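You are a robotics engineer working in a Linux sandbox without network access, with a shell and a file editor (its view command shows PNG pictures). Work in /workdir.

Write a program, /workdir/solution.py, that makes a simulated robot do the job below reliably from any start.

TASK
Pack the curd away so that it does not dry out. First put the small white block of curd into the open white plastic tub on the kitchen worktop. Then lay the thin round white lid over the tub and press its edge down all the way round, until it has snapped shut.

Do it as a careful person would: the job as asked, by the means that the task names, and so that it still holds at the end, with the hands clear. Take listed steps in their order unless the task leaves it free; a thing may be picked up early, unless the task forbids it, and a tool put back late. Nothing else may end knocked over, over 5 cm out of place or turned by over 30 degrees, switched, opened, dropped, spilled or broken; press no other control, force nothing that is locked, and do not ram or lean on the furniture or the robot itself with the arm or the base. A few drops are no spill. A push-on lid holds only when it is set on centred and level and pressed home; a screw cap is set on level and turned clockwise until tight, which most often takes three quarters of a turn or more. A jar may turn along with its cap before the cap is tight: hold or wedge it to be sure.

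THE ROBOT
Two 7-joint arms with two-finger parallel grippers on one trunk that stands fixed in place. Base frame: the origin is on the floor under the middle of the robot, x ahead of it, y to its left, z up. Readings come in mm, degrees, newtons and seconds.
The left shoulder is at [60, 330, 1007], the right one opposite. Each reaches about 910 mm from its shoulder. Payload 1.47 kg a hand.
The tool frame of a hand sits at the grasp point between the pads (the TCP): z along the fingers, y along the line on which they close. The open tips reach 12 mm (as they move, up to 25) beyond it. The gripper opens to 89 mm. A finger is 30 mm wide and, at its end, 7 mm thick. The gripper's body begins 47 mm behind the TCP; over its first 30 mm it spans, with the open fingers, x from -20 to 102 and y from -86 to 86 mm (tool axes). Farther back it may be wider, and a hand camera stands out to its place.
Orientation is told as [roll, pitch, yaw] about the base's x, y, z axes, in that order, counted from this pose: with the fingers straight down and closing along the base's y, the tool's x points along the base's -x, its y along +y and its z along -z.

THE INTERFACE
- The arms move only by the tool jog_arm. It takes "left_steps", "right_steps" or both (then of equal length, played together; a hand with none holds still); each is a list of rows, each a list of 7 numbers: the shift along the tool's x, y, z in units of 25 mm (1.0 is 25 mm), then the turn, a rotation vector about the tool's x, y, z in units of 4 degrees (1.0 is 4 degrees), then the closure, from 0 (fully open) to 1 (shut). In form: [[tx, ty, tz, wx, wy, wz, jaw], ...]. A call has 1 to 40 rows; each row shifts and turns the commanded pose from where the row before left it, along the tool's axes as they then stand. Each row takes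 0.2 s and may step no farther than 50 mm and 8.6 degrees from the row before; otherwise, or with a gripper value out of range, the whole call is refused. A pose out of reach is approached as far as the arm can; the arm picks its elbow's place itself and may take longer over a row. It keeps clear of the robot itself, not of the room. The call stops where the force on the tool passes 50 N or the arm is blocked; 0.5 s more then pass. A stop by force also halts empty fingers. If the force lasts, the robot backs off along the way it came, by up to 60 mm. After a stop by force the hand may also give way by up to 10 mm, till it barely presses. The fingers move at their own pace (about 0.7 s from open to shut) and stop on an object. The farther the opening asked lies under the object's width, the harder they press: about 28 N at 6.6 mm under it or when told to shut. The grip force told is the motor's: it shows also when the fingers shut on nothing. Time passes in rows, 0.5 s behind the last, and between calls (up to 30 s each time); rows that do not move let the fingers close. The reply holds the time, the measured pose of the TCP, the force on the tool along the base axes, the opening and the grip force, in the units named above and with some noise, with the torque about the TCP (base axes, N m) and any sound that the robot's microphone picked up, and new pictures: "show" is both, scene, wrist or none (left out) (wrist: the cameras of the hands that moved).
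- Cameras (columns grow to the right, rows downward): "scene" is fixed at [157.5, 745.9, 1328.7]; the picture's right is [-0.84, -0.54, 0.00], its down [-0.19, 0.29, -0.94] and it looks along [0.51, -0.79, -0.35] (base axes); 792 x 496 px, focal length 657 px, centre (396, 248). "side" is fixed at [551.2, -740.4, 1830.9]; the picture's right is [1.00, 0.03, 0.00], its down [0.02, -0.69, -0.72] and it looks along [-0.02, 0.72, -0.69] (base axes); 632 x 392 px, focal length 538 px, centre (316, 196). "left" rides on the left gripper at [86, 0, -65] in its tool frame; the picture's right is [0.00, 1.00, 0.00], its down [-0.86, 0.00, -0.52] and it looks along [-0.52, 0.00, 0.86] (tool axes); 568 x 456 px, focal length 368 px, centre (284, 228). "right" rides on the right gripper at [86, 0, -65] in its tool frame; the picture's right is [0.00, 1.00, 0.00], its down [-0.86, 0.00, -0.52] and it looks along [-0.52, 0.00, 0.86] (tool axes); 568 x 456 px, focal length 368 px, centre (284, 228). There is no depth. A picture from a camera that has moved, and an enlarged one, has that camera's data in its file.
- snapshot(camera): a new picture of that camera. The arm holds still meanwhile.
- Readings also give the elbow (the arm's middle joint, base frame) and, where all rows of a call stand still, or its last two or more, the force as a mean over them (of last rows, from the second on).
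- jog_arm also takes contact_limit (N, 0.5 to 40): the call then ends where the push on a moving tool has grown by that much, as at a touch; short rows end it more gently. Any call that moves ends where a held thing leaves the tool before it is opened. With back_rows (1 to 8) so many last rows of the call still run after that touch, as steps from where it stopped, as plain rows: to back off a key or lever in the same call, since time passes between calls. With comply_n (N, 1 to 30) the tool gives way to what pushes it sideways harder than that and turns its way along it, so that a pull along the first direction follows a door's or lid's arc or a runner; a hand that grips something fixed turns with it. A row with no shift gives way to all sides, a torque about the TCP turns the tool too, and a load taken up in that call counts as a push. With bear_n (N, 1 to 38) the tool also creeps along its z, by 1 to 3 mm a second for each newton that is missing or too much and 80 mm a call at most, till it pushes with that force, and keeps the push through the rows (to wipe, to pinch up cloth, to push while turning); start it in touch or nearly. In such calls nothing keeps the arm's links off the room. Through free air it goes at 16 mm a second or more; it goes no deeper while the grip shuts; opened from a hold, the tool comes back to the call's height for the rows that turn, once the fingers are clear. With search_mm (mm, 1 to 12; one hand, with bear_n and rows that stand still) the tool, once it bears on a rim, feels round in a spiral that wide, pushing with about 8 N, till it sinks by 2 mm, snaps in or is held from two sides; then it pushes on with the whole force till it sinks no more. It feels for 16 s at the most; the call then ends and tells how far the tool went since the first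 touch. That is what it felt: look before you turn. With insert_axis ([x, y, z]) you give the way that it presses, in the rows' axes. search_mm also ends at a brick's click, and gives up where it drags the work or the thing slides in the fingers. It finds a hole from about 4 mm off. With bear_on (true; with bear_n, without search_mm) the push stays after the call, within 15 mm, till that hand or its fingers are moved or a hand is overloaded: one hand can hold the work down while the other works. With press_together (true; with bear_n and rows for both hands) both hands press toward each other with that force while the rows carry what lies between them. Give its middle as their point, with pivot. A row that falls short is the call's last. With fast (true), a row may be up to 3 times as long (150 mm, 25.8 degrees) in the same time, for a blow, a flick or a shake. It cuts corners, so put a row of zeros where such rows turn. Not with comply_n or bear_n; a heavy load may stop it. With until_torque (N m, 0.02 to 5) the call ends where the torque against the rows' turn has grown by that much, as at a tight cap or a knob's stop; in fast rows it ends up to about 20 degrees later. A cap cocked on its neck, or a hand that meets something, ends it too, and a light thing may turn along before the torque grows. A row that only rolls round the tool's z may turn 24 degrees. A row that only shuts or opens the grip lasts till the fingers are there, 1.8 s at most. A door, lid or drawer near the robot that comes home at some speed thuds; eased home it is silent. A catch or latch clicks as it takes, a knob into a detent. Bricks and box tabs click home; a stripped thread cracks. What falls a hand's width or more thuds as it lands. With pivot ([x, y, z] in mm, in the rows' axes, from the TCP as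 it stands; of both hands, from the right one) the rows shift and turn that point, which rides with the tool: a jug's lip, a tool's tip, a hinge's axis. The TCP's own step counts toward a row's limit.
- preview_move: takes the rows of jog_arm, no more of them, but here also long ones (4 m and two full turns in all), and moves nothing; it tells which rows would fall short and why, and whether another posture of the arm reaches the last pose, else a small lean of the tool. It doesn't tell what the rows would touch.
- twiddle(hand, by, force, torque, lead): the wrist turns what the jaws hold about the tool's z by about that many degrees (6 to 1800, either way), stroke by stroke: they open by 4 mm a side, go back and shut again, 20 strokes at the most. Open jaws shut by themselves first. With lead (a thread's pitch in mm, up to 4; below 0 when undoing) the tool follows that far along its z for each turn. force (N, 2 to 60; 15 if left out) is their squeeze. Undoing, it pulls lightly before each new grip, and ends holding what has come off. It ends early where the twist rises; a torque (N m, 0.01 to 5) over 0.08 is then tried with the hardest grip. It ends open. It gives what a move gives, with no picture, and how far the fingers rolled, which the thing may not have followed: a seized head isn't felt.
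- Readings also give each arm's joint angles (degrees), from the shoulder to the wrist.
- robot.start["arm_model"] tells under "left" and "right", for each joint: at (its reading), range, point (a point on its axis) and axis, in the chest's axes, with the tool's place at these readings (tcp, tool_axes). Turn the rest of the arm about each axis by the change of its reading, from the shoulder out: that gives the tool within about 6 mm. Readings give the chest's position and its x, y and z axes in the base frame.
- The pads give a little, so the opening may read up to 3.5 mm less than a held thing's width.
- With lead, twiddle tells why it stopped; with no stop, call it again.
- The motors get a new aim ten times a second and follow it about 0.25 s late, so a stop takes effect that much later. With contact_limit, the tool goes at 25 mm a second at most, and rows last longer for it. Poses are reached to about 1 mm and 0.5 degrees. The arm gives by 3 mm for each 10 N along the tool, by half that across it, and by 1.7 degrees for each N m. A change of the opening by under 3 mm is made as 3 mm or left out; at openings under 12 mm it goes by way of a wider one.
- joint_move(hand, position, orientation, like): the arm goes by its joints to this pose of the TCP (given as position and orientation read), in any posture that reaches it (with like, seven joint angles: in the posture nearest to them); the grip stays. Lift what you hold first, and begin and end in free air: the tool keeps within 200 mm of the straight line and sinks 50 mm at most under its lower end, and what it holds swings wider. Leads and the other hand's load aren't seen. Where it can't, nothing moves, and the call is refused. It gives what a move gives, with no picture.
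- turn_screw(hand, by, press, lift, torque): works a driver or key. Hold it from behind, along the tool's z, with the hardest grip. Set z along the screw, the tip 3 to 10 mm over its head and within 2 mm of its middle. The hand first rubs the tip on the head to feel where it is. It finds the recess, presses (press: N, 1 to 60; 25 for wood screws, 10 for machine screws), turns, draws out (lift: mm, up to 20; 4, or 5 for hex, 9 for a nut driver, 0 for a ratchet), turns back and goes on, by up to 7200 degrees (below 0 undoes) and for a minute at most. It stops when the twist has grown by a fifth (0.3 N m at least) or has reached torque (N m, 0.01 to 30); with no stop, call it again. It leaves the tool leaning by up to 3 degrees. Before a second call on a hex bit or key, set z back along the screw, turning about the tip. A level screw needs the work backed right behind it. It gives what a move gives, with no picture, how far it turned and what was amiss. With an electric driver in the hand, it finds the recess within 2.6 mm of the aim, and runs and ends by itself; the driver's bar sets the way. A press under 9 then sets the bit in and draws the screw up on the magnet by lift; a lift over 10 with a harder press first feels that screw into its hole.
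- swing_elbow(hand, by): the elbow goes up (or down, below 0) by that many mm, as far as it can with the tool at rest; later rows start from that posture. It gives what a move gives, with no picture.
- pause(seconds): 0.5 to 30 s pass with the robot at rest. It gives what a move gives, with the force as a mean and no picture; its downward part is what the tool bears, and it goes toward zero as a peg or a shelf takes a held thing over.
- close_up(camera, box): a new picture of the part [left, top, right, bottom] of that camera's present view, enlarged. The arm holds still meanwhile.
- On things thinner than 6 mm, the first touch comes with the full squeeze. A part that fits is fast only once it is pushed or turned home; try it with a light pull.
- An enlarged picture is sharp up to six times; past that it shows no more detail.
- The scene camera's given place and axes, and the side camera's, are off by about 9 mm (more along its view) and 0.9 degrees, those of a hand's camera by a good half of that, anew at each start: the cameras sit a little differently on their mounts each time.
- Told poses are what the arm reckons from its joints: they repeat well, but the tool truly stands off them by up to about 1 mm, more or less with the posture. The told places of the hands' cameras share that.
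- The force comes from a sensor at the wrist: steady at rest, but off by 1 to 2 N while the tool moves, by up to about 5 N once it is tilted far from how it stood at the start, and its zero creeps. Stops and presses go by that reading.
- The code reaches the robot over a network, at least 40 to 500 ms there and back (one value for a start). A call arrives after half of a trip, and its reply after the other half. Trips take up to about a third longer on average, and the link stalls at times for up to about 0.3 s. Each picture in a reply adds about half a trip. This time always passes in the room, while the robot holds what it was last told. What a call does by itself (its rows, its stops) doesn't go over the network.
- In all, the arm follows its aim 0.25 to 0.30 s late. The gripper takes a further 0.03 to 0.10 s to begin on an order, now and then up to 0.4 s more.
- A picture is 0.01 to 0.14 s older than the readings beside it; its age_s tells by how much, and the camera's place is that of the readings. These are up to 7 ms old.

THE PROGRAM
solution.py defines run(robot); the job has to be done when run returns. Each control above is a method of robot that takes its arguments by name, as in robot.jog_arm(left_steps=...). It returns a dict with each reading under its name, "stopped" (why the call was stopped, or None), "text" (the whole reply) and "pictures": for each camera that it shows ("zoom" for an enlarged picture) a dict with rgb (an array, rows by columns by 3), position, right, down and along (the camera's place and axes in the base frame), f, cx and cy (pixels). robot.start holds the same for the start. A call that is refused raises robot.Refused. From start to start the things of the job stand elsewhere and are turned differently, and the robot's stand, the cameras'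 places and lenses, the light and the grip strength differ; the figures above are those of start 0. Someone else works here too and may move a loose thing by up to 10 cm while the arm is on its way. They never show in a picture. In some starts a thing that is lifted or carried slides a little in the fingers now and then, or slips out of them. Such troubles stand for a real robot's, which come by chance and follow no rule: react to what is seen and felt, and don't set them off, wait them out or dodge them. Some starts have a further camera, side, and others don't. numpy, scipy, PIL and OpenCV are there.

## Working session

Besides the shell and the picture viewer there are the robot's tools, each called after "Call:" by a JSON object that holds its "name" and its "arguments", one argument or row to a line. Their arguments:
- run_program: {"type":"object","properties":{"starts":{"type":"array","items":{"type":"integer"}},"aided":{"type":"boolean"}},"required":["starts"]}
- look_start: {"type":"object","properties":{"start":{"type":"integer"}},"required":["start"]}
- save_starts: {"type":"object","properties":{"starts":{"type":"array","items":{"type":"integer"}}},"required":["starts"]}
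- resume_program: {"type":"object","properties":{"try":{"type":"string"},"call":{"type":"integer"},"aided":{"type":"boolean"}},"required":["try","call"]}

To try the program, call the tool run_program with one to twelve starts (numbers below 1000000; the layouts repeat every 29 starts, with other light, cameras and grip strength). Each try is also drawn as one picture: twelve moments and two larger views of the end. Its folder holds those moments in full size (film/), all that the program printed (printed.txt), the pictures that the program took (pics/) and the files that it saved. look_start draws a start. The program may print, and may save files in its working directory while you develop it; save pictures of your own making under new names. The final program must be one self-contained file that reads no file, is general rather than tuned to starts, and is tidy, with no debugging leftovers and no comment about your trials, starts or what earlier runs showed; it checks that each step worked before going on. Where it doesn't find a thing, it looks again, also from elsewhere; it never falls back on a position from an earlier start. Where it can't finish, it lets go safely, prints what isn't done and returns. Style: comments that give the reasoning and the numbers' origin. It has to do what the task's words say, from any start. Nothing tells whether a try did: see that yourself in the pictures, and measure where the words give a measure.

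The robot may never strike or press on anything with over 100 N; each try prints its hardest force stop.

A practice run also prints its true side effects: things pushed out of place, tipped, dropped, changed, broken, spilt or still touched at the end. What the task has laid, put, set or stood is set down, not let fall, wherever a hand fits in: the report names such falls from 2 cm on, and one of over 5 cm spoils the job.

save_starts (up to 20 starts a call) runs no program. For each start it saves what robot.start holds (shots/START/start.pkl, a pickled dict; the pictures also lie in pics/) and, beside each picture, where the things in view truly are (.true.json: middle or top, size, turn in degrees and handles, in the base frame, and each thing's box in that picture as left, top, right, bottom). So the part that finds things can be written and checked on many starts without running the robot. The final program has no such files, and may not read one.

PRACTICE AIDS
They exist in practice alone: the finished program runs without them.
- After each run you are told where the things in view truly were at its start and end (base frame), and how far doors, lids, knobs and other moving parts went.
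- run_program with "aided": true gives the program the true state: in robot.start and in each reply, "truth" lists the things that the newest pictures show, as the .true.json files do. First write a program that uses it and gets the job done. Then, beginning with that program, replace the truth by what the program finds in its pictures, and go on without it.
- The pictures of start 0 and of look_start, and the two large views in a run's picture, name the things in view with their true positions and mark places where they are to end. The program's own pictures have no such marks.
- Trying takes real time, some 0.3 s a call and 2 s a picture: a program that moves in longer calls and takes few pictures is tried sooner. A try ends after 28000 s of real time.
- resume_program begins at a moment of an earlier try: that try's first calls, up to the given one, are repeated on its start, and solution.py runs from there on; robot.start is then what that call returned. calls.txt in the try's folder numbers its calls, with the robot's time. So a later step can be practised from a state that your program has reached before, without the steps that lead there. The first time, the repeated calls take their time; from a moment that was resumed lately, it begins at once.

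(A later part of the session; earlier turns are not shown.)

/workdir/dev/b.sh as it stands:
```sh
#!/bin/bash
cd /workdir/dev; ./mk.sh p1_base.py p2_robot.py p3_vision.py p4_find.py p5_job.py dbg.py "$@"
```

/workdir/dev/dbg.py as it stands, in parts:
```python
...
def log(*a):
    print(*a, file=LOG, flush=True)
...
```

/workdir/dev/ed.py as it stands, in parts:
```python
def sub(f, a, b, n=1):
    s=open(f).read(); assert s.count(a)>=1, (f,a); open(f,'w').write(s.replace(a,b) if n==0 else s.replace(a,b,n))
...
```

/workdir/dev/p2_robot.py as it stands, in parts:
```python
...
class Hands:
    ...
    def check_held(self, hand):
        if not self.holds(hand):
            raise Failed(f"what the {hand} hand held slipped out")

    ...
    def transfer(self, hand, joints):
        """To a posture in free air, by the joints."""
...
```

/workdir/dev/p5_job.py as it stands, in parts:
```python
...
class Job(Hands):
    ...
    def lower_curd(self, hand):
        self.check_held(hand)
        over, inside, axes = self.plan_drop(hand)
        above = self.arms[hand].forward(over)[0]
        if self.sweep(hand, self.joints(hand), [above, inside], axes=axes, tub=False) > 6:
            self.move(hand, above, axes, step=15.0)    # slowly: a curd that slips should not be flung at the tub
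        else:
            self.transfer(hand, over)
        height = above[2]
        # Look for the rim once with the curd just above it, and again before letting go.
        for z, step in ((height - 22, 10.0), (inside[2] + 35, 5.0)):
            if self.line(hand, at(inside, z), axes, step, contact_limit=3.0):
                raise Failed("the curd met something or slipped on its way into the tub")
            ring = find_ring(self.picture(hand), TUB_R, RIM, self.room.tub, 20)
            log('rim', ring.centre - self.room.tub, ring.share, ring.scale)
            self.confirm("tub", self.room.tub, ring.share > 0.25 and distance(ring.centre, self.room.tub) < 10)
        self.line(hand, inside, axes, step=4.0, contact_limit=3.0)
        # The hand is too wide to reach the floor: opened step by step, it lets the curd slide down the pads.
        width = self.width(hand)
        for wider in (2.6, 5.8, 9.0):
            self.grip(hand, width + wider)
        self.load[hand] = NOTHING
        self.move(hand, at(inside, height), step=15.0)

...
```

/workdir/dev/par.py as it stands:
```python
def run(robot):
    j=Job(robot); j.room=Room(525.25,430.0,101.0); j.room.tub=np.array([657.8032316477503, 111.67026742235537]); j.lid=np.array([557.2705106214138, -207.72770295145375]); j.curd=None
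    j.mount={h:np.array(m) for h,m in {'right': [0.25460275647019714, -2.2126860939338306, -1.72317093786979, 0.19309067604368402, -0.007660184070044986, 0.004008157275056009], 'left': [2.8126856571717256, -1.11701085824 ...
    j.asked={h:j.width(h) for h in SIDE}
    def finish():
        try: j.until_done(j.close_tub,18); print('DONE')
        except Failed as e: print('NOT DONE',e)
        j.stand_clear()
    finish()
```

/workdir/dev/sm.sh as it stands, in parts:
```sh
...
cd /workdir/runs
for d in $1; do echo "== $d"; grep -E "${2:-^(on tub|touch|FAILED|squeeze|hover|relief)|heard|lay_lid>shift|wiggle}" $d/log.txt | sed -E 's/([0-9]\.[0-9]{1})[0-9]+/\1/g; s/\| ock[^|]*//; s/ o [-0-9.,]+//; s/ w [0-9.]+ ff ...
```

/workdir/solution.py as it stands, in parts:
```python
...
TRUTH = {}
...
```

```bash
cd /workdir/dev; cat > end.sh <<'E'
#!/bin/bash
# end.sh RUNGLOB : true end state, snaps, failures
cd /workdir/runs; for d in $1; do echo "$d: $(grep -E 'cap [0-9]' $d/log.txt | tail -1 | sed -E 's/^[^|]*\|//; s/\.0\b//g; s/ y[-0-9.]+//g' | cut -c1-200) snaps $(grep -c 'heard.*snap' $d/log.txt) seats $(grep -c 'seat_lid>rub' $d/log.txt) | $(grep -E '^FAILED' $d/log.txt | cut -c8-60 | tr '\n' ';') $(grep -E '^   >>' $d/log.txt | grep -v snap | grep -v 'has grown\|a touch\|push on the tool\|bear' | cut -c7-70 | sort | uniq -c | tr '\n' ';' | cut -c1-${2:-200})"; done
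E
chmod +x end.sh; ./end.sh '06[01]_*'
```

```text
060_start1:  ock 645,-17,854 t0 | tub 652,-19,891 t0 | cap 652,-19,951 t0 snaps 1 seats 0 |  
060_start11:  ock 590,21,854 t0 | tub 607,16,891 t0 | cap 607,16,951 t0 snaps 1 seats 4 | the curd is no longer where it was;       1 ['stopped in row 3 (left hand): the held thing left the tool; th;
060_start12:  ock 671,145,854 t0 | tub 674,119,891 t0 | cap 674,119,951 t0 snaps 1 seats 0 | the curd is no longer where it was;       1 ['stopped in row 4 (left hand): the held thing left the tool; th;
060_start13:  ock 662,111,854 t0 | tub 660,109,891 t0 | cap 660,109,951 t0 snaps 1 seats 0 |  
060_start4:  ock 607,146,854 t0 | tub 607,153,891 t0 | cap 607,153,952 t0 snaps 1 seats 4 |  
060_start5:  ock 585,48,854 t0 | tub 576,22,891 t0 | cap 576,22,951 t0 snaps 1 seats 0 |        1 ['stopped in row 3 (left hand): the held thing left the tool; th;
060_start6:  ock 704,126,854 t0 | tub 689,127,891 t0 | cap 689,127,951 t0 snaps 1 seats 4 |        1 ['stopped in row 12 (left hand): the held thing left the tool; t;
060_start7:  ock 626,28,854 t0 | tub 615,53,891 t0 | cap 615,53,951 t0 snaps 1 seats 0 |        1 ['stopped in row 4 (left hand): the held thing left the tool; th;
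060_start8:  ock 648,83,854 t0 | tub 654,100,891 t0 | cap 654,100,951 t0 snaps 1 seats 8 | the curd is no longer where it was;what the left hand held slipped out;       1 ['stopped in row 4 (left hand): the held thing left the tool; th;      1 ['stopped in row 6 (left hand): the held thing left the tool; th;
060_start9:  ock 583,65,854 t0 | tub 601,71,891 t0 | cap 601,71,952 t0 snaps 1 seats 4 |        2 ['stopped in row 3 (left hand): the held thing left the tool; th;
061_start16:  ock 716,8,854 t0 | tub 699,23,891 t0 | cap 699,23,951 t0 snaps 1 seats 4 |  
061_start17:  ock 675,30,854 t0 | tub 671,33,891 t0 | cap 671,33,951 t0 snaps 1 seats 4 | the curd is no longer where it was; 
061_start18:  ock 611,149,854 t0 | tub 615,155,891 t0 | cap 615,155,951 t0 snaps 1 seats 0 |  
061_start19:  ock 658,140,854 t0 | tub 672,157,891 t0 | cap 672,157,951 t0 snaps 1 seats 0 | the curd is no longer where it was; 
061_start21:  ock 647,32,854 t0 | tub 639,47,891 t0 | cap 639,47,951 t0 snaps 1 seats 0 |        1 ['heard: thud'];      1 ['stopped in row 4 (left hand): the held thing left the tool; th;
061_start22:  ock 670,36,854 t0 | tub 671,33,891 t0 | cap 671,33,951 t0 snaps 1 seats 0 | the curd is no longer where it was;       1 ['stopped in row 5 (left hand): the held thing left the tool; th;
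061_start25:  ock 729,43,854 t0 | tub 724,44,891 t0 | cap 724,44,951 t0 snaps 1 seats 0 | the curd is no longer where it was;       1 ['heard: thud'];      1 ['stopped in row 3 (left hand): the held thing left the tool; th;      1 ['stopped in row 4 (left hand): the held thing left the tool; th;
061_start26:  ock 657,123,854 t0 | tub 643,143,891 t0 | cap 643,143,951 t0 snaps 1 seats 0 |  
061_start27:  ock 682,132,854 t0 | tub 672,135,891 t0 | cap 672,135,951 t0 snaps 1 seats 4 |  
061_start28:  ock 681,221,854 t0 | tub 664,204,891 t0 | cap 664,204,952 t0 snaps 1 seats 4 |        1 ['stopped in row 3 (left hand): the held thing left the tool; th;
```

```bash
cd /workdir/runs; for s in 21 25; do f=061_start$s/log.txt; n=$(grep -n 'thud' $f | head -1 | cut -d: -f1); sed -n "$((n-14)),$((n+5))p" $f | grep -v '^     q' | sed -E 's/\| cap [^|]*//; s/\.0\b//g; s/ o [-0-9.,]+//' | cut -c1-190; echo; done
```

```text
28 pack_curd>take_curd>transfer l t53 p 634.7,263.6,932.6 F 0.3,-0.2,0.1 w 81.9 ff 0  | ock 638,276,850 t0 y-101 | tub 640,50,891 t0 y-76 
29 take_curd>move>line l t55 p 635.6,267.1,910.6 F 0.1,-0.2,-0.2 w 81.9 ff 0.3  | ock 638,276,850 t0 y-101 | tub 640,50,891 t0 y-76 
30 pack_curd>take_curd>picture l t55 p 635.6,267.1,910.6 F 0.1,-0.2,-0.2 w 81.9 ff 0.3  | ock 638,276,850 t0 y-101 | tub 640,50,891 t0 y-76 
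curd_is_at [0.16 0.24 0.39] 36
31 pack_curd>take_curd>line l t60 p 636.6,274.4,862.5 F 0,0.2,0.3 w 81.9 ff 0.1  | ock 638,276,850 t0 y-101 | tub 640,50,891 t0 y-76 
32 take_curd>squeeze_curd>grip l t61 p 636.7,274.2,862.7 F -0.1,-0.1,0.3 w 61.9 ff 0  | ock 638,276,850 t0 y-101 | tub 640,50,891 t0 y-76 
33 take_curd>squeeze_curd>grip l t63 p 637.1,274.2,863.4 F 0.2,0,1.6 w 46.8 ff 1.9  | ock 637,276,850 t0 y-101 | tub 640,50,891 t0 y-76 
squeeze 53.49982172230955 45.49982172230955 1.9
37 take_curd>move>line l t68 p 636,273.1,877.2 F 0.4,0.2,-1.3 w 46.8 ff 1.1 STOP | ock 636,275,863 t1 y-101 | tub 640,50,891 t0 y-76 
   >> ['stopped in row 4 (left hand): the held thing left the tool; the commanded pose is now the measured one']
39 take_curd>move>line l t71 p 636.5,273,878.1 F 0.1,0,0 w 46.8 ff 2.3  | ock 637,275,864 t1 y-101 | tub 640,50,891 t0 y-76 
40 take_curd>move>line l t74 p 636.5,273.5,1020.8 F 0.2,-0.2,-1 w 46.8 ff 2.1  | ock 637,275,999 t4 y-101 | tub 640,50,891 t0 y-76
41 lower_curd>move>line l t78 p 639.4,50.4,1021.8 F -0.2,0.2,-0.4 w 45.6 ff 0.1  | ock 668,233,850 t0 y-149 | tub 640,50,891 t0 y-76 
   >> ['heard: thud']
42 pack_curd>lower_curd>line l t80 p 639.5,51.5,999.2 F 0,-0.1,0.2 w 45.6 ff 0  | ock 668,233,850 t0 y-149 | tub 640,50,891 t0 y-76 
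43 pack_curd>lower_curd>picture l t80 p 639.5,51.5,999.2 F 0,-0.1,0.2 w 45.6 ff 0  | ock 668,233,850 t0 y-149 | tub 640,50,891 t0 y-76 
rim [0.81589156 0.33454962] 0.7583333333333333 0.9949080220878798
47 pack_curd>lower_curd>line l t88 p 639.3,50.9,948.6 F 0,-0.2,0.1 w 45.6 ff 0.2  | ock 668,233,850 t0 y-149 | tub 640,50,891 t0 y-76 
48 pack_curd>lower_curd>picture l t88 p 639.3,50.9,948.6 F 0,-0.2,0.1 w 45.6 ff 0.2  | ock 668,233,850 t0 y-149 | tub 640,50,891 t0 y-76 

40 pack_curd>take_curd>grip l t74 p 644.3,310.1,1030 F 0.7,-1.5,0 w 82.1 ff 0  | ock 684,309,850 t0 y-71 | tub 728,44,891 t0 y-171
41 pack_curd>take_curd>transfer l t76 p 687,298.6,932.3 F 0,0.1,0.2 w 82.1 ff 0.1  | ock 684,309,850 t0 y-71 | tub 728,44,891 t0 y-171
42 take_curd>move>line l t77 p 685.5,302.8,911.3 F 0.3,0.1,-0.1 w 82.1 ff 0  | ock 684,309,850 t0 y-71 | tub 728,44,891 t0 y-171
43 pack_curd>take_curd>picture l t77 p 685.5,302.8,911.3 F 0.3,0.1,-0.1 w 82.1 ff 0  | ock 684,309,850 t0 y-71 | tub 728,44,891 t0 y-171
curd_is_at [0.22 0.38 0.55] 36
44 pack_curd>take_curd>line l t82 p 683.5,307.5,861.9 F 0.1,0,-0.2 w 82.1 ff 0.1  | ock 684,309,850 t0 y-71 | tub 728,44,891 t0 y-171
45 take_curd>squeeze_curd>grip l t84 p 683.6,307.4,862 F 0.1,-0.2,-0.3 w 61.9 ff 0  | ock 684,309,850 t0 y-71 | tub 728,44,891 t0 y-171
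46 take_curd>squeeze_curd>grip l t86 p 683.3,307.4,861.7 F -0.9,-0.3,1.3 w 47.1 ff 3.1 STOP | ock 683,309,850 t0 y-71 | tub 728,44,891 t0 y-171
   >> ['stopped in row 3 (left hand): the held thing left the tool; the commanded pose is now the measured one']
squeeze 53.835865531796685 45.835865531796685 3.1
50 take_curd>move>line l t92 p 683.7,308.1,878.1 F -0.3,0.2,-1.5 w 46.4 ff 1.3  | ock 683,309,866 t0 y-71 | tub 728,44,891 t0 y-171
51 take_curd>move>line l t95 p 683.3,308,1018.8 F 0,0,-1.3 w 46.4 ff 1.4  | ock 683,309,1007 t0 y-71 | tub 728,44,891 t0 y-171
52 lower_curd>move>line l t106 p 739,48.6,1021.2 F 0.4,-1,-0.2 w 45.6 ff 0.1  | ock 777,204,850 t0 y-140 | tub 728,44,891 t0 y-171 
   >> ['heard: thud']
53 pack_curd>lower_curd>line l t108 p 737.9,48.1,998.1 F 0.3,-0.9,0 w 45.6 ff 0  | ock 777,204,850 t0 y-140 | tub 728,44,891 t0 y-171 
54 pack_curd>lower_curd>picture l t108 p 737.9,48.1,998.1 F 0.3,-0.9,0 w 45.6 ff 0  | ock 777,204,850 t0 y-140 | tub 728,44,891 t0 y-171 
rim [-0.09516812 -0.51680585] 0.7833333333333333 1.000120319632859
58 pack_curd>lower_curd>line l t115 p 738.8,47.8,952.1 F 0.9,-1,-0.1 w 45.6 ff 0.1  | ock 777,204,850 t0 y-140 | tub 728,44,891 t0 y-171 
59 pack_curd>lower_curd>picture l t115 p 738.8,47.8,952.1 F 0.9,-1,-0.1 w 45.6 ff 0.1  | ock 777,204,850 t0 y-140 | tub 728,44,891 t0 y-171 
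```

```bash
cd /workdir/runs; for d in $(ls -d 04[0-9]_* 05[0-9]_* 03[5-9]_* 2>/dev/null); do f=$d/log.txt; [ -f $f ] || continue; if grep -q 'take_curd' $f; then echo -n "${d/_start/:}=$(grep -c 'thud' $f)/$(grep -c 'slipped' $f) "; fi; done; echo; cat /workdir/dev/mk.sh /workdir/dev/ed.py; cat /workdir/dev/rs.py
```

```text
043:10=0/0 043:15=0/0 043:20=1/1 043:24=0/0 044:0=1/1 044:1=0/1 044:10=0/0 044:15=0/0 044:2=0/1 044:20=0/0 056:0=0/0 056:1=0/1 056:13=0/1 056:14=0/1 056:23=0/0 056:3=0/0 
#!/bin/bash
cd /workdir/dev; cat "$@" > ../solution.py; python3 -m py_compile ../solution.py
def sub(f, a, b, n=1):
    s=open(f).read(); assert s.count(a)>=1, (f,a); open(f,'w').write(s.replace(a,b) if n==0 else s.replace(a,b,n))
def between(f, a, b, new):
    s=open(f).read(); i=s.index(a); j=s.index(b,i+1) if b else len(s); open(f,'w').write(s[:i]+new+s[j:])
# rs.py RUN CALL 'code using j' : build a solution that restores what the job knew at that call
import sys,glob,pickle,os,numpy as np
run,call,code=sys.argv[1],int(sys.argv[2]),sys.argv[3]
vs=[pickle.load(open(f,'rb')) for f in sorted(glob.glob('/workdir/runs/%s/v*.pkl'%run)) if int(os.path.basename(f)[1:-4])<=call]
v=vs[-1]; mounts={x['hand']:list(map(float,x['mount'])) for x in vs}
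L=lambda a:'None' if a is None else 'np.array(%r)'%[float(t) for t in a]
s='''def run(robot):
    j=Job(robot); j.room=Room(%r,%r,%r); j.room.tub=%s; j.lid=%s; j.curd=%s
    j.mount={h:np.array(m) for h,m in %r.items()}
    j.asked={h:j.width(h) for h in SIDE}
    def finish():
        try: j.until_done(j.close_tub,18); print('DONE')
        except Failed as e: print('NOT DONE',e)
        j.stand_clear()
%s
'''%(v['room'][0],v['room'][1],v['room'][2]+615,L(v['room'][3]),L(v['lid']),L(v['curd']),mounts,'\n'.join('    '+l for l in code.split('\n')))
open('par.py','w').write(s); os.system('./b.sh par.py')
```

```bash
cd /workdir/dev; cat > /tmp/x.py <<'E'
from ed import *
sub('p5_job.py','''            self.transfer(hand, over)
        height = above[2]
''','''            self.transfer(hand, over)
        self.check_held(hand)
        height = above[2]
''')
E
PYTHONPATH=. python3 /tmp/x.py
cat > final.sh <<'E'
#!/bin/bash
# the final program: no logging
cd /workdir/dev; cat p1_base.py p2_robot.py p3_vision.py p4_find.py p5_job.py | grep -vE '^\s*log\(' > ../solution.py; python3 -m py_compile ../solution.py && echo built; grep -nE '\blog\(|TRUTH|truth' ../solution.py | grep -v np.log
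E
chmod +x final.sh; ./b.sh
```

```text
(no output)
```

Call:
{"name": "run_program", "arguments": {
  "starts": [1001,1002,1003,1004,1005,1006,1007,1008,1009,1010,1011,1012],
  "aided": true
}}

```text
start 1001: the program ran to its end; ended at 487 s after 247 calls; force stops 0; side effects: none; picture: runs/062_start1001/film.png
truly, at the start (base frame, mm): curd block middle [791.0, 89.0, 850.0], turned -37.0 degrees; cheese tub top [633.0, 80.0, 834.0], turned -30.0 degrees; cream tub middle [633.0, 80.0, 891.0], turned -30.0 degrees; cream tub cap middle [630.0, -200.0, 835.0], turned 180.0 degrees
truly, at the end (base frame, mm): curd block middle [610.0, 85.0, 854.0], turned -21.0 degrees; cheese tub top [623.0, 77.0, 834.0], turned -33.0 degrees; cream tub middle [623.0, 77.0, 891.0], turned -33.0 degrees; honey jar lid middle [610.0, 518.0, 936.0], turned -120.0 degrees; honey jar middle [610.0, 518.0, 883.0], turned -120.0 degrees; stereo power knob middle [777.0, 393.0, 1020.0], turned to 0.0 degrees (shut 0.0, open 70.0); low crate middle [635.0, 608.0, 915.0], turned -90.0 degrees; stereo volume knob middle [778.0, 298.0, 1020.0], turned to 0.0 degrees (shut 0.0, open 240.0)
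truly, parts that move: far kitchen drawer slides from 0 (shut) to 343 (open) mm: 0 at the start, 0 to 0 on the way, 0 at the end; stereo tuning knob turns from 0 (shut) to 270 (open) degrees: 0 at the start, 0 to 0 on the way, 0 at the end; stereo volume knob turns from 0 (shut) to 240 (open) degrees: 0 at the start, 0 to 0 on the way, 0 at the end; far cassette flap turns from 0 (shut) to 38 (open) degrees: -0 at the start, -0 to -0 on the way, -0 at the end; stereo power knob turns from 0 (shut) to 70 (open) degrees: 0 at the start, 0 to 0 on the way, 0 at the end; near cassette flap turns from 0 (shut) to 38 (open) degrees: -0 at the start, -0 to -0 on the way, -0 at the end; middle kitchen drawer slides from 0 (shut) to 343 (open) mm: 0 at the start, 0 to 0 on the way, 0 at the end
The curd is in the tub; the lid has snapped shut and is pressed down all the way round.

start 1002: the program ran to its end; ended at 412 s after 208 calls; force stops 0; side effects: none; picture: runs/062_start1002/film.png
truly, at the start (base frame, mm): curd block middle [712.0, 261.0, 850.0], turned 171.0 degrees; cheese tub top [701.0, 24.0, 834.0], turned 98.0 degrees; cream tub middle [701.0, 24.0, 891.0], turned 98.0 degrees
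truly, at the end (base frame, mm): curd block middle [702.0, 20.0, 854.0], turned -131.0 degrees; cheese tub top [700.0, 22.0, 834.0], turned 101.0 degrees; cream tub middle [700.0, 22.0, 891.0], turned 101.0 degrees; honey jar lid middle [660.0, 533.0, 936.0], turned -120.0 degrees; honey jar middle [660.0, 533.0, 883.0], turned -120.0 degrees
truly, parts that move: stereo tuning knob turns from 0 (shut) to 270 (open) degrees: 0 at the start, 0 to 0 on the way, 0 at the end; stereo volume knob turns from 0 (shut) to 240 (open) degrees: 0 at the start, 0 to 0 on the way, 0 at the end; far cassette flap turns from 0 (shut) to 38 (open) degrees: -0 at the start, -0 to -0 on the way, -0 at the end; stereo power knob turns from 0 (shut) to 70 (open) degrees: 0 at the start, 0 to 0 on the way, 0 at the end; near cassette flap turns from 0 (shut) to 38 (open) degrees: -0 at the start, -0 to -0 on the way, -0 at the end; middle kitchen drawer slides from 0 (shut) to 343 (open) mm: 0 at the start, 0 to 0 on the way, 0 at the end; far kitchen drawer slides from 0 (shut) to 343 (open) mm: 0 at the start, 0 to 0 on the way, 0 at the end
The curd is in the tub; the lid has snapped shut and is pressed down all the way round.

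start 1003: the program ran to its end; ended at 403 s after 218 calls; force stops 0; side effects: none; picture: runs/062_start1003/film.png
truly, at the start (base frame, mm): curd block middle [719.0, 370.0, 850.0], turned -168.0 degrees; cream tub middle [676.0, 33.0, 891.0], turned 80.0 degrees; honey jar lid middle [610.0, 557.0, 936.0], turned -120.0 degrees; honey jar middle [610.0, 557.0, 883.0], turned -120.0 degrees; low crate middle [635.0, 647.0, 915.0], turned -90.0 degrees
truly, at the end (base frame, mm): curd block middle [663.0, 27.0, 854.0], turned -158.0 degrees; cream tub middle [672.0, 31.0, 891.0], turned 93.0 degrees; honey jar lid middle [610.0, 557.0, 936.0], turned -120.0 degrees; honey jar middle [610.0, 557.0, 883.0], turned -120.0 degrees; stereo power knob middle [777.0, 432.0, 1020.0], turned to 0.0 degrees (shut 0.0, open 70.0); stereo volume knob middle [778.0, 337.0, 1020.0], turned to 0.0 degrees (shut 0.0, open 240.0); low crate middle [635.0, 647.0, 915.0], turned -90.0 degrees
truly, parts that move: far kitchen drawer slides from 0 (shut) to 343 (open) mm: 0 at the start, 0 to 0 on the way, 0 at the end; stereo tuning knob turns from 0 (shut) to 270 (open) degrees: 0 at the start, 0 to 0 on the way, 0 at the end; stereo volume knob turns from 0 (shut) to 240 (open) degrees: 0 at the start, 0 to 0 on the way, 0 at the end; far cassette flap turns from 0 (shut) to 38 (open) degrees: -0 at the start, -0 to -0 on the way, -0 at the end; stereo power knob turns from 0 (shut) to 70 (open) degrees: 0 at the start, 0 to 0 on the way, 0 at the end; near cassette flap turns from 0 (shut) to 38 (open) degrees: -0 at the start, -0 to -0 on the way, -0 at the end; middle kitchen drawer slides from 0 (shut) to 343 (open) mm: 0 at the start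, 0 to 0 on the way, 0 at the end; near kitchen drawer slides from 0 (shut) to 343 (open) mm: 0 at the start, 0 to 0 on the way, 0 at the end
Trying again: the curd is no longer where it was.
The curd is in the tub; the lid has snapped shut and is pressed down all the way round.

start 1004: the program ran to its end; ended at 291 s after 154 calls; force stops 0; side effects: none; picture: runs/062_start1004/film.png
truly, at the start (base frame, mm): curd block middle [740.0, 283.0, 850.0], turned -176.0 degrees; cream tub middle [611.0, 156.0, 891.0], turned -73.0 degrees; cream tub cap middle [630.0, -150.0, 835.0], turned 180.0 degrees
truly, at the end (base frame, mm): curd block middle [611.0, 149.0, 854.0], turned -155.0 degrees; cream tub middle [614.0, 153.0, 891.0], turned -73.0 degrees; honey jar lid middle [610.0, 550.0, 936.0], turned -120.0 degrees; honey jar middle [610.0, 550.0, 883.0], turned -120.0 degrees; stereo power knob middle [777.0, 425.0, 1020.0], turned to 0.0 degrees (shut 0.0, open 70.0); stereo volume knob middle [778.0, 330.0, 1020.0], turned to 0.0 degrees (shut 0.0, open 240.0); cream tub cap middle [614.0, 153.0, 951.0], turned 178.0 degrees; low crate middle [635.0, 640.0, 915.0], turned -90.0 degrees
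truly, parts that move: far kitchen drawer slides from 0 (shut) to 343 (open) mm: 0 at the start, 0 to 0 on the way, 0 at the end; stereo tuning knob turns from 0 (shut) to 270 (open) degrees: 0 at the start, 0 to 0 on the way, 0 at the end; stereo volume knob turns from 0 (shut) to 240 (open) degrees: 0 at the start, 0 to 0 on the way, 0 at the end; far cassette flap turns from 0 (shut) to 38 (open) degrees: -0 at the start, -0 to -0 on the way, -0 at the end; stereo power knob turns from 0 (shut) to 70 (open) degrees: 0 at the start, 0 to 0 on the way, 0 at the end; near cassette flap turns from 0 (shut) to 38 (open) degrees: -0 at the start, -0 to -0 on the way, -0 at the end; middle kitchen drawer slides from 0 (shut) to 343 (open) mm: 0 at the start, 0 to 0 on the way, 0 at the end
The curd is in the tub; the lid has snapped shut and is pressed down all the way round.

start 1005: the program ran to its end; ended at 310 s after 161 calls; force stops 0; side effects: none; picture: runs/062_start1005/film.png
truly, at the start (base frame, mm): curd block middle [682.0, 324.0, 850.0], turned 53.0 degrees; cream tub middle [669.0, 157.0, 891.0], turned -34.0 degrees; cream tub cap middle [630.0, -150.0, 835.0], turned 180.0 degrees
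truly, at the end (base frame, mm): curd block middle [666.0, 150.0, 854.0], turned 51.0 degrees; cream tub middle [672.0, 154.0, 891.0], turned -34.0 degrees; honey jar lid middle [610.0, 511.0, 936.0], turned -120.0 degrees; honey jar middle [610.0, 511.0, 883.0], turned -120.0 degrees; stereo power knob middle [777.0, 386.0, 1020.0], turned to 0.0 degrees (shut 0.0, open 70.0); low crate middle [635.0, 601.0, 915.0], turned -90.0 degrees; stereo volume knob middle [778.0, 291.0, 1020.0], turned to 0.0 degrees (shut 0.0, open 240.0)
truly, parts that move: far kitchen drawer slides from 0 (shut) to 343 (open) mm: 0 at the start, 0 to 0 on the way, 0 at the end; stereo tuning knob turns from 0 (shut) to 270 (open) degrees: 0 at the start, 0 to 0 on the way, 0 at the end; stereo volume knob turns from 0 (shut) to 240 (open) degrees: 0 at the start, 0 to 0 on the way, 0 at the end; stereo power knob turns from 0 (shut) to 70 (open) degrees: 0 at the start, 0 to 0 on the way, 0 at the end; far cassette flap turns from 0 (shut) to 38 (open) degrees: -0 at the start, -0 to -0 on the way, -0 at the end; near cassette flap turns from 0 (shut) to 38 (open) degrees: -0 at the start, -0 to -0 on the way, -0 at the end; middle kitchen drawer slides from 0 (shut) to 343 (open) mm: 0 at the start, 0 to 0 on the way, 0 at the end; near kitchen drawer slides from 0 (shut) to 343 (open) mm: 0 at the start, 0 to 0 on the way, 0 at the end
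The curd is in the tub; the lid has snapped shut and is pressed down all the way round.

start 1006: the program ran to its end; ended at 481 s after 220 calls; force stops 0; side effects: none; picture: runs/062_start1006/film.png
truly, at the start (base frame, mm): curd block middle [707.0, 321.0, 850.0], turned 149.0 degrees; cream tub middle [821.0, 145.0, 891.0], turned -117.0 degrees
truly, at the end (base frame, mm): curd block middle [811.0, 123.0, 854.0], turned -118.0 degrees; cream tub middle [790.0, 141.0, 891.0], turned -119.0 degrees; honey jar lid middle [660.0, 616.0, 936.0], turned -120.0 degrees; honey jar middle [660.0, 616.0, 883.0], turned -120.0 degrees
truly, parts that move: far kitchen drawer slides from 0 (shut) to 343 (open) mm: 0 at the start, 0 to 0 on the way, 0 at the end; stereo tuning knob turns from 0 (shut) to 270 (open) degrees: 0 at the start, 0 to 0 on the way, 0 at the end; stereo volume knob turns from 0 (shut) to 240 (open) degrees: 0 at the start, 0 to 0 on the way, 0 at the end; far cassette flap turns from 0 (shut) to 38 (open) degrees: -0 at the start, -0 to -0 on the way, -0 at the end; stereo power knob turns from 0 (shut) to 70 (open) degrees: 0 at the start, 0 to 0 on the way, 0 at the end; near cassette flap turns from 0 (shut) to 38 (open) degrees: -0 at the start, -0 to -0 on the way, -0 at the end; middle kitchen drawer slides from 0 (shut) to 343 (open) mm: 0 at the start, 0 to 0 on the way, 0 at the end; near kitchen drawer slides from 0 (shut) to 343 (open) mm: 0 at the start, 0 to 0 on the way, 0 at the end
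Trying again: the tub stands where the lid cannot be brought.
The curd is in the tub; the lid has snapped shut and is pressed down all the way round.

start 1007: the program ran to its end; ended at 436 s after 230 calls; force stops 0; side effects: none; picture: runs/062_start1007/film.png
truly, at the start (base frame, mm): curd block middle [638.0, 276.0, 850.0], turned -101.0 degrees; cheese tub top [640.0, 50.0, 834.0], turned -76.0 degrees; cream tub middle [640.0, 50.0, 891.0], turned -76.0 degrees
truly, at the end (base frame, mm): curd block middle [651.0, 46.0, 854.0], turned -87.0 degrees; cheese tub top [643.0, 46.0, 834.0], turned -73.0 degrees; cream tub middle [643.0, 46.0, 891.0], turned -73.0 degrees; honey jar lid middle [610.0, 456.0, 936.0], turned -120.0 degrees; honey jar middle [610.0, 456.0, 883.0], turned -120.0 degrees; low crate middle [635.0, 546.0, 915.0], turned -90.0 degrees; stereo power knob middle [777.0, 331.0, 1020.0], turned to 0.0 degrees (shut 0.0, open 70.0)
truly, parts that move: stereo tuning knob turns from 0 (shut) to 270 (open) degrees: 0 at the start, 0 to 0 on the way, 0 at the end; far kitchen drawer slides from 0 (shut) to 343 (open) mm: 0 at the start, 0 to 0 on the way, 0 at the end; stereo volume knob turns from 0 (shut) to 240 (open) degrees: 0 at the start, 0 to 0 on the way, 0 at the end; stereo power knob turns from 0 (shut) to 70 (open) degrees: 0 at the start, 0 to 0 on the way, 0 at the end; far cassette flap turns from 0 (shut) to 38 (open) degrees: -0 at the start, -0 to -0 on the way, -0 at the end; near cassette flap turns from 0 (shut) to 38 (open) degrees: -0 at the start, -0 to -0 on the way, -0 at the end; middle kitchen drawer slides from 0 (shut) to 343 (open) mm: 0 at the start, 0 to 0 on the way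, 0 at the end; near kitchen drawer slides from 0 (shut) to 343 (open) mm: 0 at the start, 0 to 0 on the way, 0 at the end
Trying again: the curd is no longer where it was.
Trying again: what the left hand held slipped out.
The curd is in the tub; the lid has snapped shut and is pressed down all the way round.

start 1008: the program ran to its end; ended at 390 s after 206 calls; force stops 0; side effects: none; picture: runs/062_start1008/film.png
truly, at the start (base frame, mm): curd block middle [604.0, 265.0, 850.0], turned -160.0 degrees; cream tub middle [677.0, 33.0, 891.0], turned 15.0 degrees
truly, at the end (base frame, mm): curd block middle [700.0, 55.0, 854.0], turned 100.0 degrees; cream tub middle [680.0, 38.0, 891.0], turned 7.0 degrees; honey jar lid middle [610.0, 442.0, 936.0], turned -120.0 degrees; honey jar middle [610.0, 442.0, 883.0], turned -120.0 degrees; low crate middle [635.0, 532.0, 915.0], turned -90.0 degrees; stereo power knob middle [777.0, 317.0, 1020.0], turned to 0.0 degrees (shut 0.0, open 70.0)
truly, parts that move: stereo tuning knob turns from 0 (shut) to 270 (open) degrees: 0 at the start, 0 to 0 on the way, 0 at the end; stereo volume knob turns from 0 (shut) to 240 (open) degrees: 0 at the start, 0 to 0 on the way, 0 at the end; stereo power knob turns from 0 (shut) to 70 (open) degrees: 0 at the start, 0 to 0 on the way, 0 at the end; far cassette flap turns from 0 (shut) to 38 (open) degrees: -0 at the start, -0 to -0 on the way, -0 at the end; near cassette flap turns from 0 (shut) to 38 (open) degrees: -0 at the start, -0 to -0 on the way, -0 at the end; middle kitchen drawer slides from 0 (shut) to 343 (open) mm: 0 at the start, 0 to 0 on the way, 0 at the end; far kitchen drawer slides from 0 (shut) to 343 (open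) mm: 0 at the start, 0 to 0 on the way, 0 at the end
The curd is in the tub; the lid has snapped shut and is pressed down all the way round.

start 1009: the program ran to its end; ended at 289 s after 162 calls; force stops 0; side effects: none; picture: runs/062_start1009/film.png
truly, at the start (base frame, mm): curd block middle [554.0, 315.0, 850.0], turned 37.0 degrees; cream tub middle [650.0, 158.0, 891.0], turned -163.0 degrees
truly, at the end (base frame, mm): curd block middle [662.0, 150.0, 854.0], turned 26.0 degrees; cream tub middle [651.0, 155.0, 891.0], turned -163.0 degrees; stereo power knob middle [777.0, 473.0, 1020.0], turned to 0.0 degrees (shut 0.0, open 70.0); stereo volume knob middle [778.0, 378.0, 1020.0], turned to 0.0 degrees (shut 0.0, open 240.0); stereo tuning knob middle [777.0, 283.0, 1020.0], turned to 0.0 degrees (shut 0.0, open 270.0)
truly, parts that move: far kitchen drawer slides from 0 (shut) to 343 (open) mm: 0 at the start, 0 to 0 on the way, 0 at the end; stereo tuning knob turns from 0 (shut) to 270 (open) degrees: 0 at the start, 0 to 0 on the way, 0 at the end; stereo volume knob turns from 0 (shut) to 240 (open) degrees: 0 at the start, 0 to 0 on the way, 0 at the end; far cassette flap turns from 0 (shut) to 38 (open) degrees: -0 at the start, -0 to -0 on the way, -0 at the end; stereo power knob turns from 0 (shut) to 70 (open) degrees: 0 at the start, 0 to 0 on the way, 0 at the end; near cassette flap turns from 0 (shut) to 38 (open) degrees: -0 at the start, -0 to -0 on the way, -0 at the end; middle kitchen drawer slides from 0 (shut) to 343 (open) mm: 0 at the start, 0 to 0 on the way, 0 at the end; near kitchen drawer slides from 0 (shut) to 343 (open) mm: 0 at the start, 0 to 0 on the way, 0 at the end
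Trying again: the curd is no longer where it was.
The curd is in the tub; the lid has snapped shut and is pressed down all the way round.

start 1010: the program ran to its end; ended at 400 s after 203 calls; force stops 0; side effects: none; picture: runs/062_start1010/film.png
truly, at the start (base frame, mm): curd block middle [695.0, 307.0, 850.0], turned 100.0 degrees; cream tub middle [712.0, 11.0, 891.0], turned 0.0 degrees
truly, at the end (base frame, mm): curd block middle [687.0, 16.0, 853.0], turned 160.0 degrees; cream tub middle [711.0, 9.0, 891.0], turned 0.0 degrees; honey jar lid middle [610.0, 499.0, 936.0], turned -120.0 degrees; honey jar middle [610.0, 499.0, 883.0], turned -120.0 degrees; low crate middle [635.0, 589.0, 915.0], turned -90.0 degrees; stereo power knob middle [777.0, 374.0, 1020.0], turned to 0.0 degrees (shut 0.0, open 70.0); stereo volume knob middle [777.0, 279.0, 1020.0], turned to 0.0 degrees (shut 0.0, open 240.0)
truly, parts that move: far kitchen drawer slides from 0 (shut) to 343 (open) mm: 0 at the start, 0 to 0 on the way, 0 at the end; stereo tuning knob turns from 0 (shut) to 270 (open) degrees: 0 at the start, 0 to 0 on the way, 0 at the end; stereo volume knob turns from 0 (shut) to 240 (open) degrees: 0 at the start, 0 to 0 on the way, 0 at the end; stereo power knob turns from 0 (shut) to 70 (open) degrees: 0 at the start, 0 to 0 on the way, 0 at the end; far cassette flap turns from 0 (shut) to 38 (open) degrees: -0 at the start, -0 to -0 on the way, -0 at the end; near cassette flap turns from 0 (shut) to 38 (open) degrees: -0 at the start, -0 to -0 on the way, -0 at the end; middle kitchen drawer slides from 0 (shut) to 343 (open) mm: 0 at the start, 0 to 0 on the way, 0 at the end
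Trying again: the curd is no longer where it was.
Trying again: what the left hand held slipped out.
The curd is in the tub; the lid has snapped shut and is pressed down all the way round.

start 1011: the program ran to its end; ended at 482 s after 234 calls; force stops 0; side effects: none; picture: runs/062_start1011/film.png
truly, at the start (base frame, mm): curd block middle [749.0, 269.0, 850.0], turned -62.0 degrees; cream tub middle [728.0, 44.0, 891.0], turned -171.0 degrees; honey jar lid middle [660.0, 493.0, 936.0], turned -120.0 degrees
truly, at the end (base frame, mm): curd block middle [724.0, 43.0, 854.0], turned -48.0 degrees; cream tub middle [719.0, 43.0, 891.0], turned -155.0 degrees; honey jar lid middle [660.0, 493.0, 936.0], turned -120.0 degrees; honey jar middle [660.0, 493.0, 883.0], turned -120.0 degrees; low crate middle [685.0, 583.0, 915.0], turned -90.0 degrees
truly, parts that move: stereo tuning knob turns from 0 (shut) to 270 (open) degrees: 0 at the start, 0 to 0 on the way, 0 at the end; stereo volume knob turns from 0 (shut) to 240 (open) degrees: 0 at the start, 0 to 0 on the way, 0 at the end; stereo power knob turns from 0 (shut) to 70 (open) degrees: 0 at the start, 0 to 0 on the way, 0 at the end; far cassette flap turns from 0 (shut) to 38 (open) degrees: -0 at the start, -0 to -0 on the way, -0 at the end; near cassette flap turns from 0 (shut) to 38 (open) degrees: -0 at the start, -0 to -0 on the way, -0 at the end; middle kitchen drawer slides from 0 (shut) to 343 (open) mm: 0 at the start, 0 to 0 on the way, 0 at the end; far kitchen drawer slides from 0 (shut) to 343 (open) mm: 0 at the start, 0 to 0 on the way, 0 at the end; near kitchen drawer slides from 0 (shut) to 343 (open) mm: 0 at the start, 0 to 0 on the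 way, 0 at the end
Trying again: what the left hand held slipped out.
The curd is in the tub; the lid has snapped shut and is pressed down all the way round.

start 1012: the program ran to its end; ended at 438 s after 204 calls; force stops 0; side effects: none; picture: runs/062_start1012/film.png
truly, at the start (base frame, mm): curd block middle [628.0, 374.0, 850.0], turned 35.0 degrees; cream tub middle [641.0, 146.0, 891.0], turned 152.0 degrees
truly, at the end (base frame, mm): curd block middle [613.0, 124.0, 861.0], turned -80.0 degrees; cream tub middle [642.0, 144.0, 891.0], turned 152.0 degrees; honey jar lid middle [610.0, 575.0, 936.0], turned -120.0 degrees; honey jar middle [610.0, 575.0, 883.0], turned -120.0 degrees; stereo power knob middle [777.0, 450.0, 1020.0], turned to 0.0 degrees (shut 0.0, open 70.0); stereo volume knob middle [778.0, 355.0, 1020.0], turned to 0.0 degrees (shut 0.0, open 240.0); low crate middle [635.0, 665.0, 915.0], turned -90.0 degrees
truly, parts that move: far kitchen drawer slides from 0 (shut) to 343 (open) mm: 0 at the start, 0 to 0 on the way, 0 at the end; stereo tuning knob turns from 0 (shut) to 270 (open) degrees: 0 at the start, 0 to 0 on the way, 0 at the end; stereo volume knob turns from 0 (shut) to 240 (open) degrees: 0 at the start, 0 to 0 on the way, 0 at the end; far cassette flap turns from 0 (shut) to 38 (open) degrees: -0 at the start, -0 to -0 on the way, -0 at the end; stereo power knob turns from 0 (shut) to 70 (open) degrees: 0 at the start, 0 to 0 on the way, 0 at the end; near cassette flap turns from 0 (shut) to 38 (open) degrees: -0 at the start, -0 to -0 on the way, -0 at the end; middle kitchen drawer slides from 0 (shut) to 343 (open) mm: 0 at the start, 0 to 0 on the way, 0 at the end
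Trying again: what the left hand held slipped out.
The curd is in the tub; the lid has snapped shut and is pressed down all the way round.
```

```bash
cd /workdir/dev; ./end.sh '062_*' 60; cd ../runs; for s in 1007 1010 1011 1012 1008 1001 1002; do f=062_start$s/log.txt; echo "-- $s"; grep -E 'take_curd>move|lower_curd>|^squeeze|heard: thud|take_curd>transfer' $f | grep -v picture | head -${N:-9} | sed -E 's/\| cap [^|]*//; s/\| tub [^|]*//; s/\.0\b//g; s/ o [-0-9.,]+//; s/[a-z_]+>[a-z_]+>//; s/([0-9]\.[0-9])[0-9]+/\1/g' | cut -c1-130; done
```

```text
062_start1001:  ock 610,85,854 t0 | tub 623,77,891 t0 | cap 623,77,951 t0 snaps 1 seats 8 |  
062_start1002:  ock 702,20,854 t0 | tub 700,22,891 t0 | cap 700,22,951 t0 snaps 1 seats 4 |        1 ['stopped in row 3 (left hand): the held thing left 
062_start1003:  ock 663,27,854 t0 | tub 672,31,891 t0 | cap 672,31,951 t0 snaps 1 seats 4 | the curd is no longer where it was;       1 ['stopped in row 4 (left hand): the held thing left 
062_start1004:  ock 611,149,854 t0 | tub 614,153,891 t0 | cap 614,153,951 t0 snaps 1 seats 0 |  
062_start1005:  ock 666,150,854 t0 | tub 672,154,891 t0 | cap 672,154,951 t0 snaps 1 seats 0 |  
062_start1006:  ock 811,123,854 t0 | tub 790,141,891 t0 | cap 790,141,951 t0 snaps 1 seats 4 | the tub stands where the lid cannot be brought;       1 ['stopped in row 4 (left hand): the held thing left 
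062_start1007:  ock 651,46,854 t0 | tub 643,46,891 t0 | cap 643,46,951 t0 snaps 1 seats 4 | the curd is no longer where it was;what the left hand held slipped out;       1 ['stopped in row 7 (left hand): the held thing left 
062_start1008:  ock 700,55,854 t0 | tub 680,38,891 t0 | cap 680,38,951 t0 snaps 1 seats 4 |  
062_start1009:  ock 662,150,854 t0 | tub 651,155,891 t0 | cap 651,155,952 t0 snaps 1 seats 0 | the curd is no longer where it was;       1 ['stopped in row 11 (left hand): the held thing left
062_start1010:  ock 687,16,853 t176 | tub 711,9,891 t0 | cap 711,9,951 t0 snaps 1 seats 0 | the curd is no longer where it was;what the left hand held slipped out;       1 ['heard: thud', 'stopped in row 15 (left hand): the 
062_start1011:  ock 724,43,854 t0 | tub 719,43,891 t0 | cap 719,43,951 t0 snaps 1 seats 4 | what the left hand held slipped out;       1 ['heard: thud', 'stopped in row 6 (left hand): the h
062_start1012:  ock 613,124,861 t92 | tub 642,144,891 t0 | cap 642,144,951 t0 snaps 1 seats 4 | what the left hand held slipped out;       1 ['heard: thud', 'stopped in row 2 (left hand): the h
-- 1007
28 transfer l t48 p 635.2,263.5,933 F 0.3,-0.1,-0.2 w 82 ff 0.1  | ock 638,276,850 t0 y-101 
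29 line l t49 p 635.1,266.5,909.9 F 0.3,0.1,0.1 w 82 ff 0.2  | ock 583,288,850 t0 y-97 
40 transfer l t64 p 579.6,265.6,930.2 F 0.2,-0.1,0 w 82 ff 0  | ock 583,288,850 t0 y-97 
41 line l t66 p 579.9,271.2,908 F 0.4,-0.1,0 w 82 ff 0  | ock 583,288,850 t0 y-97 
squeeze 53.6 45.6 2.7
49 line l t79 p 596.1,258.9,876.8 F 0.3,-0.3,-1.2 w 45.2 ff 2.4  | ock 596,264,863 t0 y-97 
50 line l t81 p 596.4,257.6,970.2 F 0.3,-0.2,0.3 w 43.9 ff 0.1 STOP | ock 618,268,850 t0 y-98 
64 transfer l t101 p 614.5,257,932.4 F 0.3,-0.1,0.3 w 82 ff 0.1  | ock 618,268,850 t0 y-98 
65 line l t102 p 614.7,259.2,910.5 F 0.2,0,0.2 w 82 ff 0.1  | ock 618,268,850 t0 y-98 
-- 1010
28 transfer l t50 p 678.2,304.8,931.7 F 0.1,-0.2,0.2 w 81.9 ff 0  | ock 634,340,850 t0 y96 
29 line l t51 p 682.1,305.3,910.3 F 0,0,-0.1 w 81.9 ff 0.1  | ock 634,340,850 t0 y96 
40 transfer l t67 p 634.6,317.2,929.9 F 0,0.2,-0.5 w 81.9 ff 0  | ock 634,340,850 t0 y96 
41 line l t68 p 634,324.8,908.7 F 0,0.2,-0.1 w 81.9 ff 0.2  | ock 634,340,850 t0 y96 
squeeze 53.6 45.6 2.6
49 line l t82 p 631.7,307.1,877.7 F -0.1,0.3,-1.1 w 46 ff 2.2  | ock 631,309,865 t0 y96 
50 line l t85 p 632.7,308.1,1020.3 F 0,0.3,-1.2 w 46 ff 2.6  | ock 632,309,1001 t2 y96 
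51 line l t90 p 690.2,105.6,1019.5 F -0.1,0.2,0 w 44.3 ff 0 STOP | ock 583,53,850 t175 y149 
   >> ['heard: thud', 'stopped in row 15 (left hand): the held thing left the tool; the commanded pose is now the measured one']
-- 1011
28 transfer l t49 p 514.4,267.3,1130 F 0,0.4,-0.2 w 82 ff 0  | ock 749,269,850 t0 y-62 
29 transfer l t53 p 739.7,263.4,932.1 F -0.2,0.2,-0.5 w 82 ff 0.1  | ock 749,269,850 t0 y-62 
30 line l t54 p 741.3,264.1,910.8 F -0.1,0.2,0.1 w 82 ff 0  | ock 749,269,850 t0 y-62 
squeeze 55.7 47.7 3
38 line l t68 p 747.7,267.1,877.1 F 0,0.6,-1.1 w 47.5 ff 2  | ock 749,268,862 t5 y-65 
39 line l t70 p 747.9,268.5,1019.9 F -0.1,0.1,-1.2 w 47.2 ff 2.4  | ock 749,269,1003 t7 y-65 
40 line l t76 p 744.4,183.6,1020.7 F -0.1,-0.1,0 w 46.4 ff 0 STOP | ock 724,196,850 t0 y-95 
   >> ['heard: thud', 'stopped in row 6 (left hand): the held thing left the tool; the commanded pose is now the measured one']
53 transfer l t98 p 724.1,196.1,932.9 F 0,0.3,-0.2 w 71.5 ff 0.1  | ock 724,196,850 t0 y-95 
-- 1012
28 transfer l t54 p 628.7,373.7,933.2 F 0.3,0.2,0 w 82.1 ff 0.1  | ock 628,374,850 t0 y35 
29 line l t56 p 627.9,373,910.8 F 0.3,-0.3,-0.2 w 82.1 ff 0.1  | ock 628,374,850 t0 y35 
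squeeze 56.3 48.3 2.2
37 line l t70 p 627.9,373.5,877.7 F 0,0.1,-1.3 w 48.8 ff 2  | ock 627,375,858 t17 y31 
38 line l t73 p 629,372.4,1020.1 F 0.2,-0.1,-1.1 w 48.8 ff 1.6  | ock 629,373,987 t45 y33 
39 line l t77 p 641.5,144.4,1020.3 F 0,0,-1.3 w 48.8 ff 1.4  | ock 642,144,988 t45 y34 
40 line l t79 p 641.2,144.3,1006 F 0.2,-0.3,-0.4 w 48.1 ff 0 STOP | ock 595,116,860 t92 y-83 
   >> ['heard: thud', 'stopped in row 2 (left hand): the held thing left the tool; the commanded pose is now the measured one']
-- 1008
28 transfer l t42 p 608.1,252.6,932.5 F 0.2,0.4,-0.1 w 82.1 ff 0.1  | ock 604,265,850 t0 y-160 
29 line l t43 p 607.7,255.7,910.4 F 0.1,0.2,0.1 w 82.1 ff 0  | ock 604,265,850 t0 y-160 
squeeze 56.4 48.4 2.7
37 line l t54 p 605.1,262,877.6 F 0.4,0.4,-1.1 w 47.1 ff 2.5  | ock 603,265,862 t8 y-164 
38 line l t57 p 605.3,261.4,1019.8 F 0.1,0.2,-0.9 w 47.1 ff 2.5  | ock 604,265,1004 t8 y-164 
39 line l t62 p 680.9,33.2,1019.3 F 0.2,0.3,-1.3 w 47.1 ff 2.6  | ock 685,34,999 t23 y97 
40 line l t64 p 683.5,32.6,998.4 F 0,-0.1,-0.6 w 47.1 ff 2.6  | ock 687,34,978 t23 y97 
42 line l t66 p 682.3,33.6,949.9 F 0.3,0.3,-0.6 w 47.1 ff 1.7  | ock 686,34,929 t27 y98 
44 line l t69 p 683,33,915.5 F 0.3,-0.2,-0.9 w 47.1 ff 2.5  | ock 687,34,894 t28 y98 
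-- 1001
28 transfer l t50 p 729.4,89.7,1100.8 F 0.5,0.9,0.1 w 81.9 ff 0  | ock 791,89,850 t0 y-37 
29 transfer l t53 p 723.8,89.8,1070.1 F -0.8,0.4,-0.1 w 81.9 ff 0.1  | ock 791,89,850 t0 y-37 
30 transfer l t54 p 773.2,89.2,931.9 F -0.1,-0.1,-0.3 w 81.9 ff 0.1  | ock 791,89,850 t0 y-37 
31 line l t56 p 780,89.3,908.8 F 0.1,0.2,-0.2 w 81.9 ff 0.1  | ock 791,89,850 t0 y-37 
squeeze 56.4 48.4 3.2
39 line l t68 p 789.2,89.2,876.6 F 0.1,0.2,-1.4 w 49.3 ff 2.7  | ock 792,88,861 t3 y-38 
40 line l t72 p 740.1,88.6,1020.4 F 0,0.2,-1.5 w 49.3 ff 2.6  | ock 743,88,1005 t6 y-39 
41 line l t74 p 639.3,84.3,1021.4 F 0.1,0.3,-1.4 w 49.3 ff 2.5  | ock 640,86,1005 t11 y-39 
42 line l t76 p 639.7,84.2,1000 F 0,0.1,-1.3 w 49.3 ff 2.3  | ock 641,85,984 t11 y-39 
-- 1002
28 transfer l t49 p 712.4,260.7,932.9 F 0,0.3,-0.3 w 81.8 ff 0.1  | ock 712,261,850 t0 y171 
29 line l t50 p 712.9,260.6,911.3 F -0.2,0.4,-0.3 w 81.8 ff 0.1  | ock 712,261,850 t0 y171 
squeeze 56.4 48.4 2.3
37 line l t63 p 712.5,259.9,877.6 F -0.2,0.3,-1.6 w 48.5 ff 2.1  | ock 713,261,863 t0 y170 
38 line l t64 p 712.6,260.8,914.1 F -0.4,0.2,-1.8 w 48.5 ff 1.3 STOP | ock 712,261,896 t12 y166 
40 line l t68 p 712.7,260.4,1020.1 F -0.3,0.2,-1.9 w 48.5 ff 2.2  | ock 712,261,1002 t12 y166 
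41 line l t76 p 700.1,25.8,1022 F -0.2,0,-1.8 w 48.5 ff 1.7  | ock 702,23,1004 t2 y-135 
42 line l t78 p 700.5,25.8,1000.7 F 0.1,0,-1.6 w 48.5 ff 2  | ock 702,23,983 t2 y-135 
44 line l t81 p 700.1,25.2,950.9 F -0.1,-0.1,-1.8 w 48.5 ff 1  | ock 702,22,933 t2 y-135 
```

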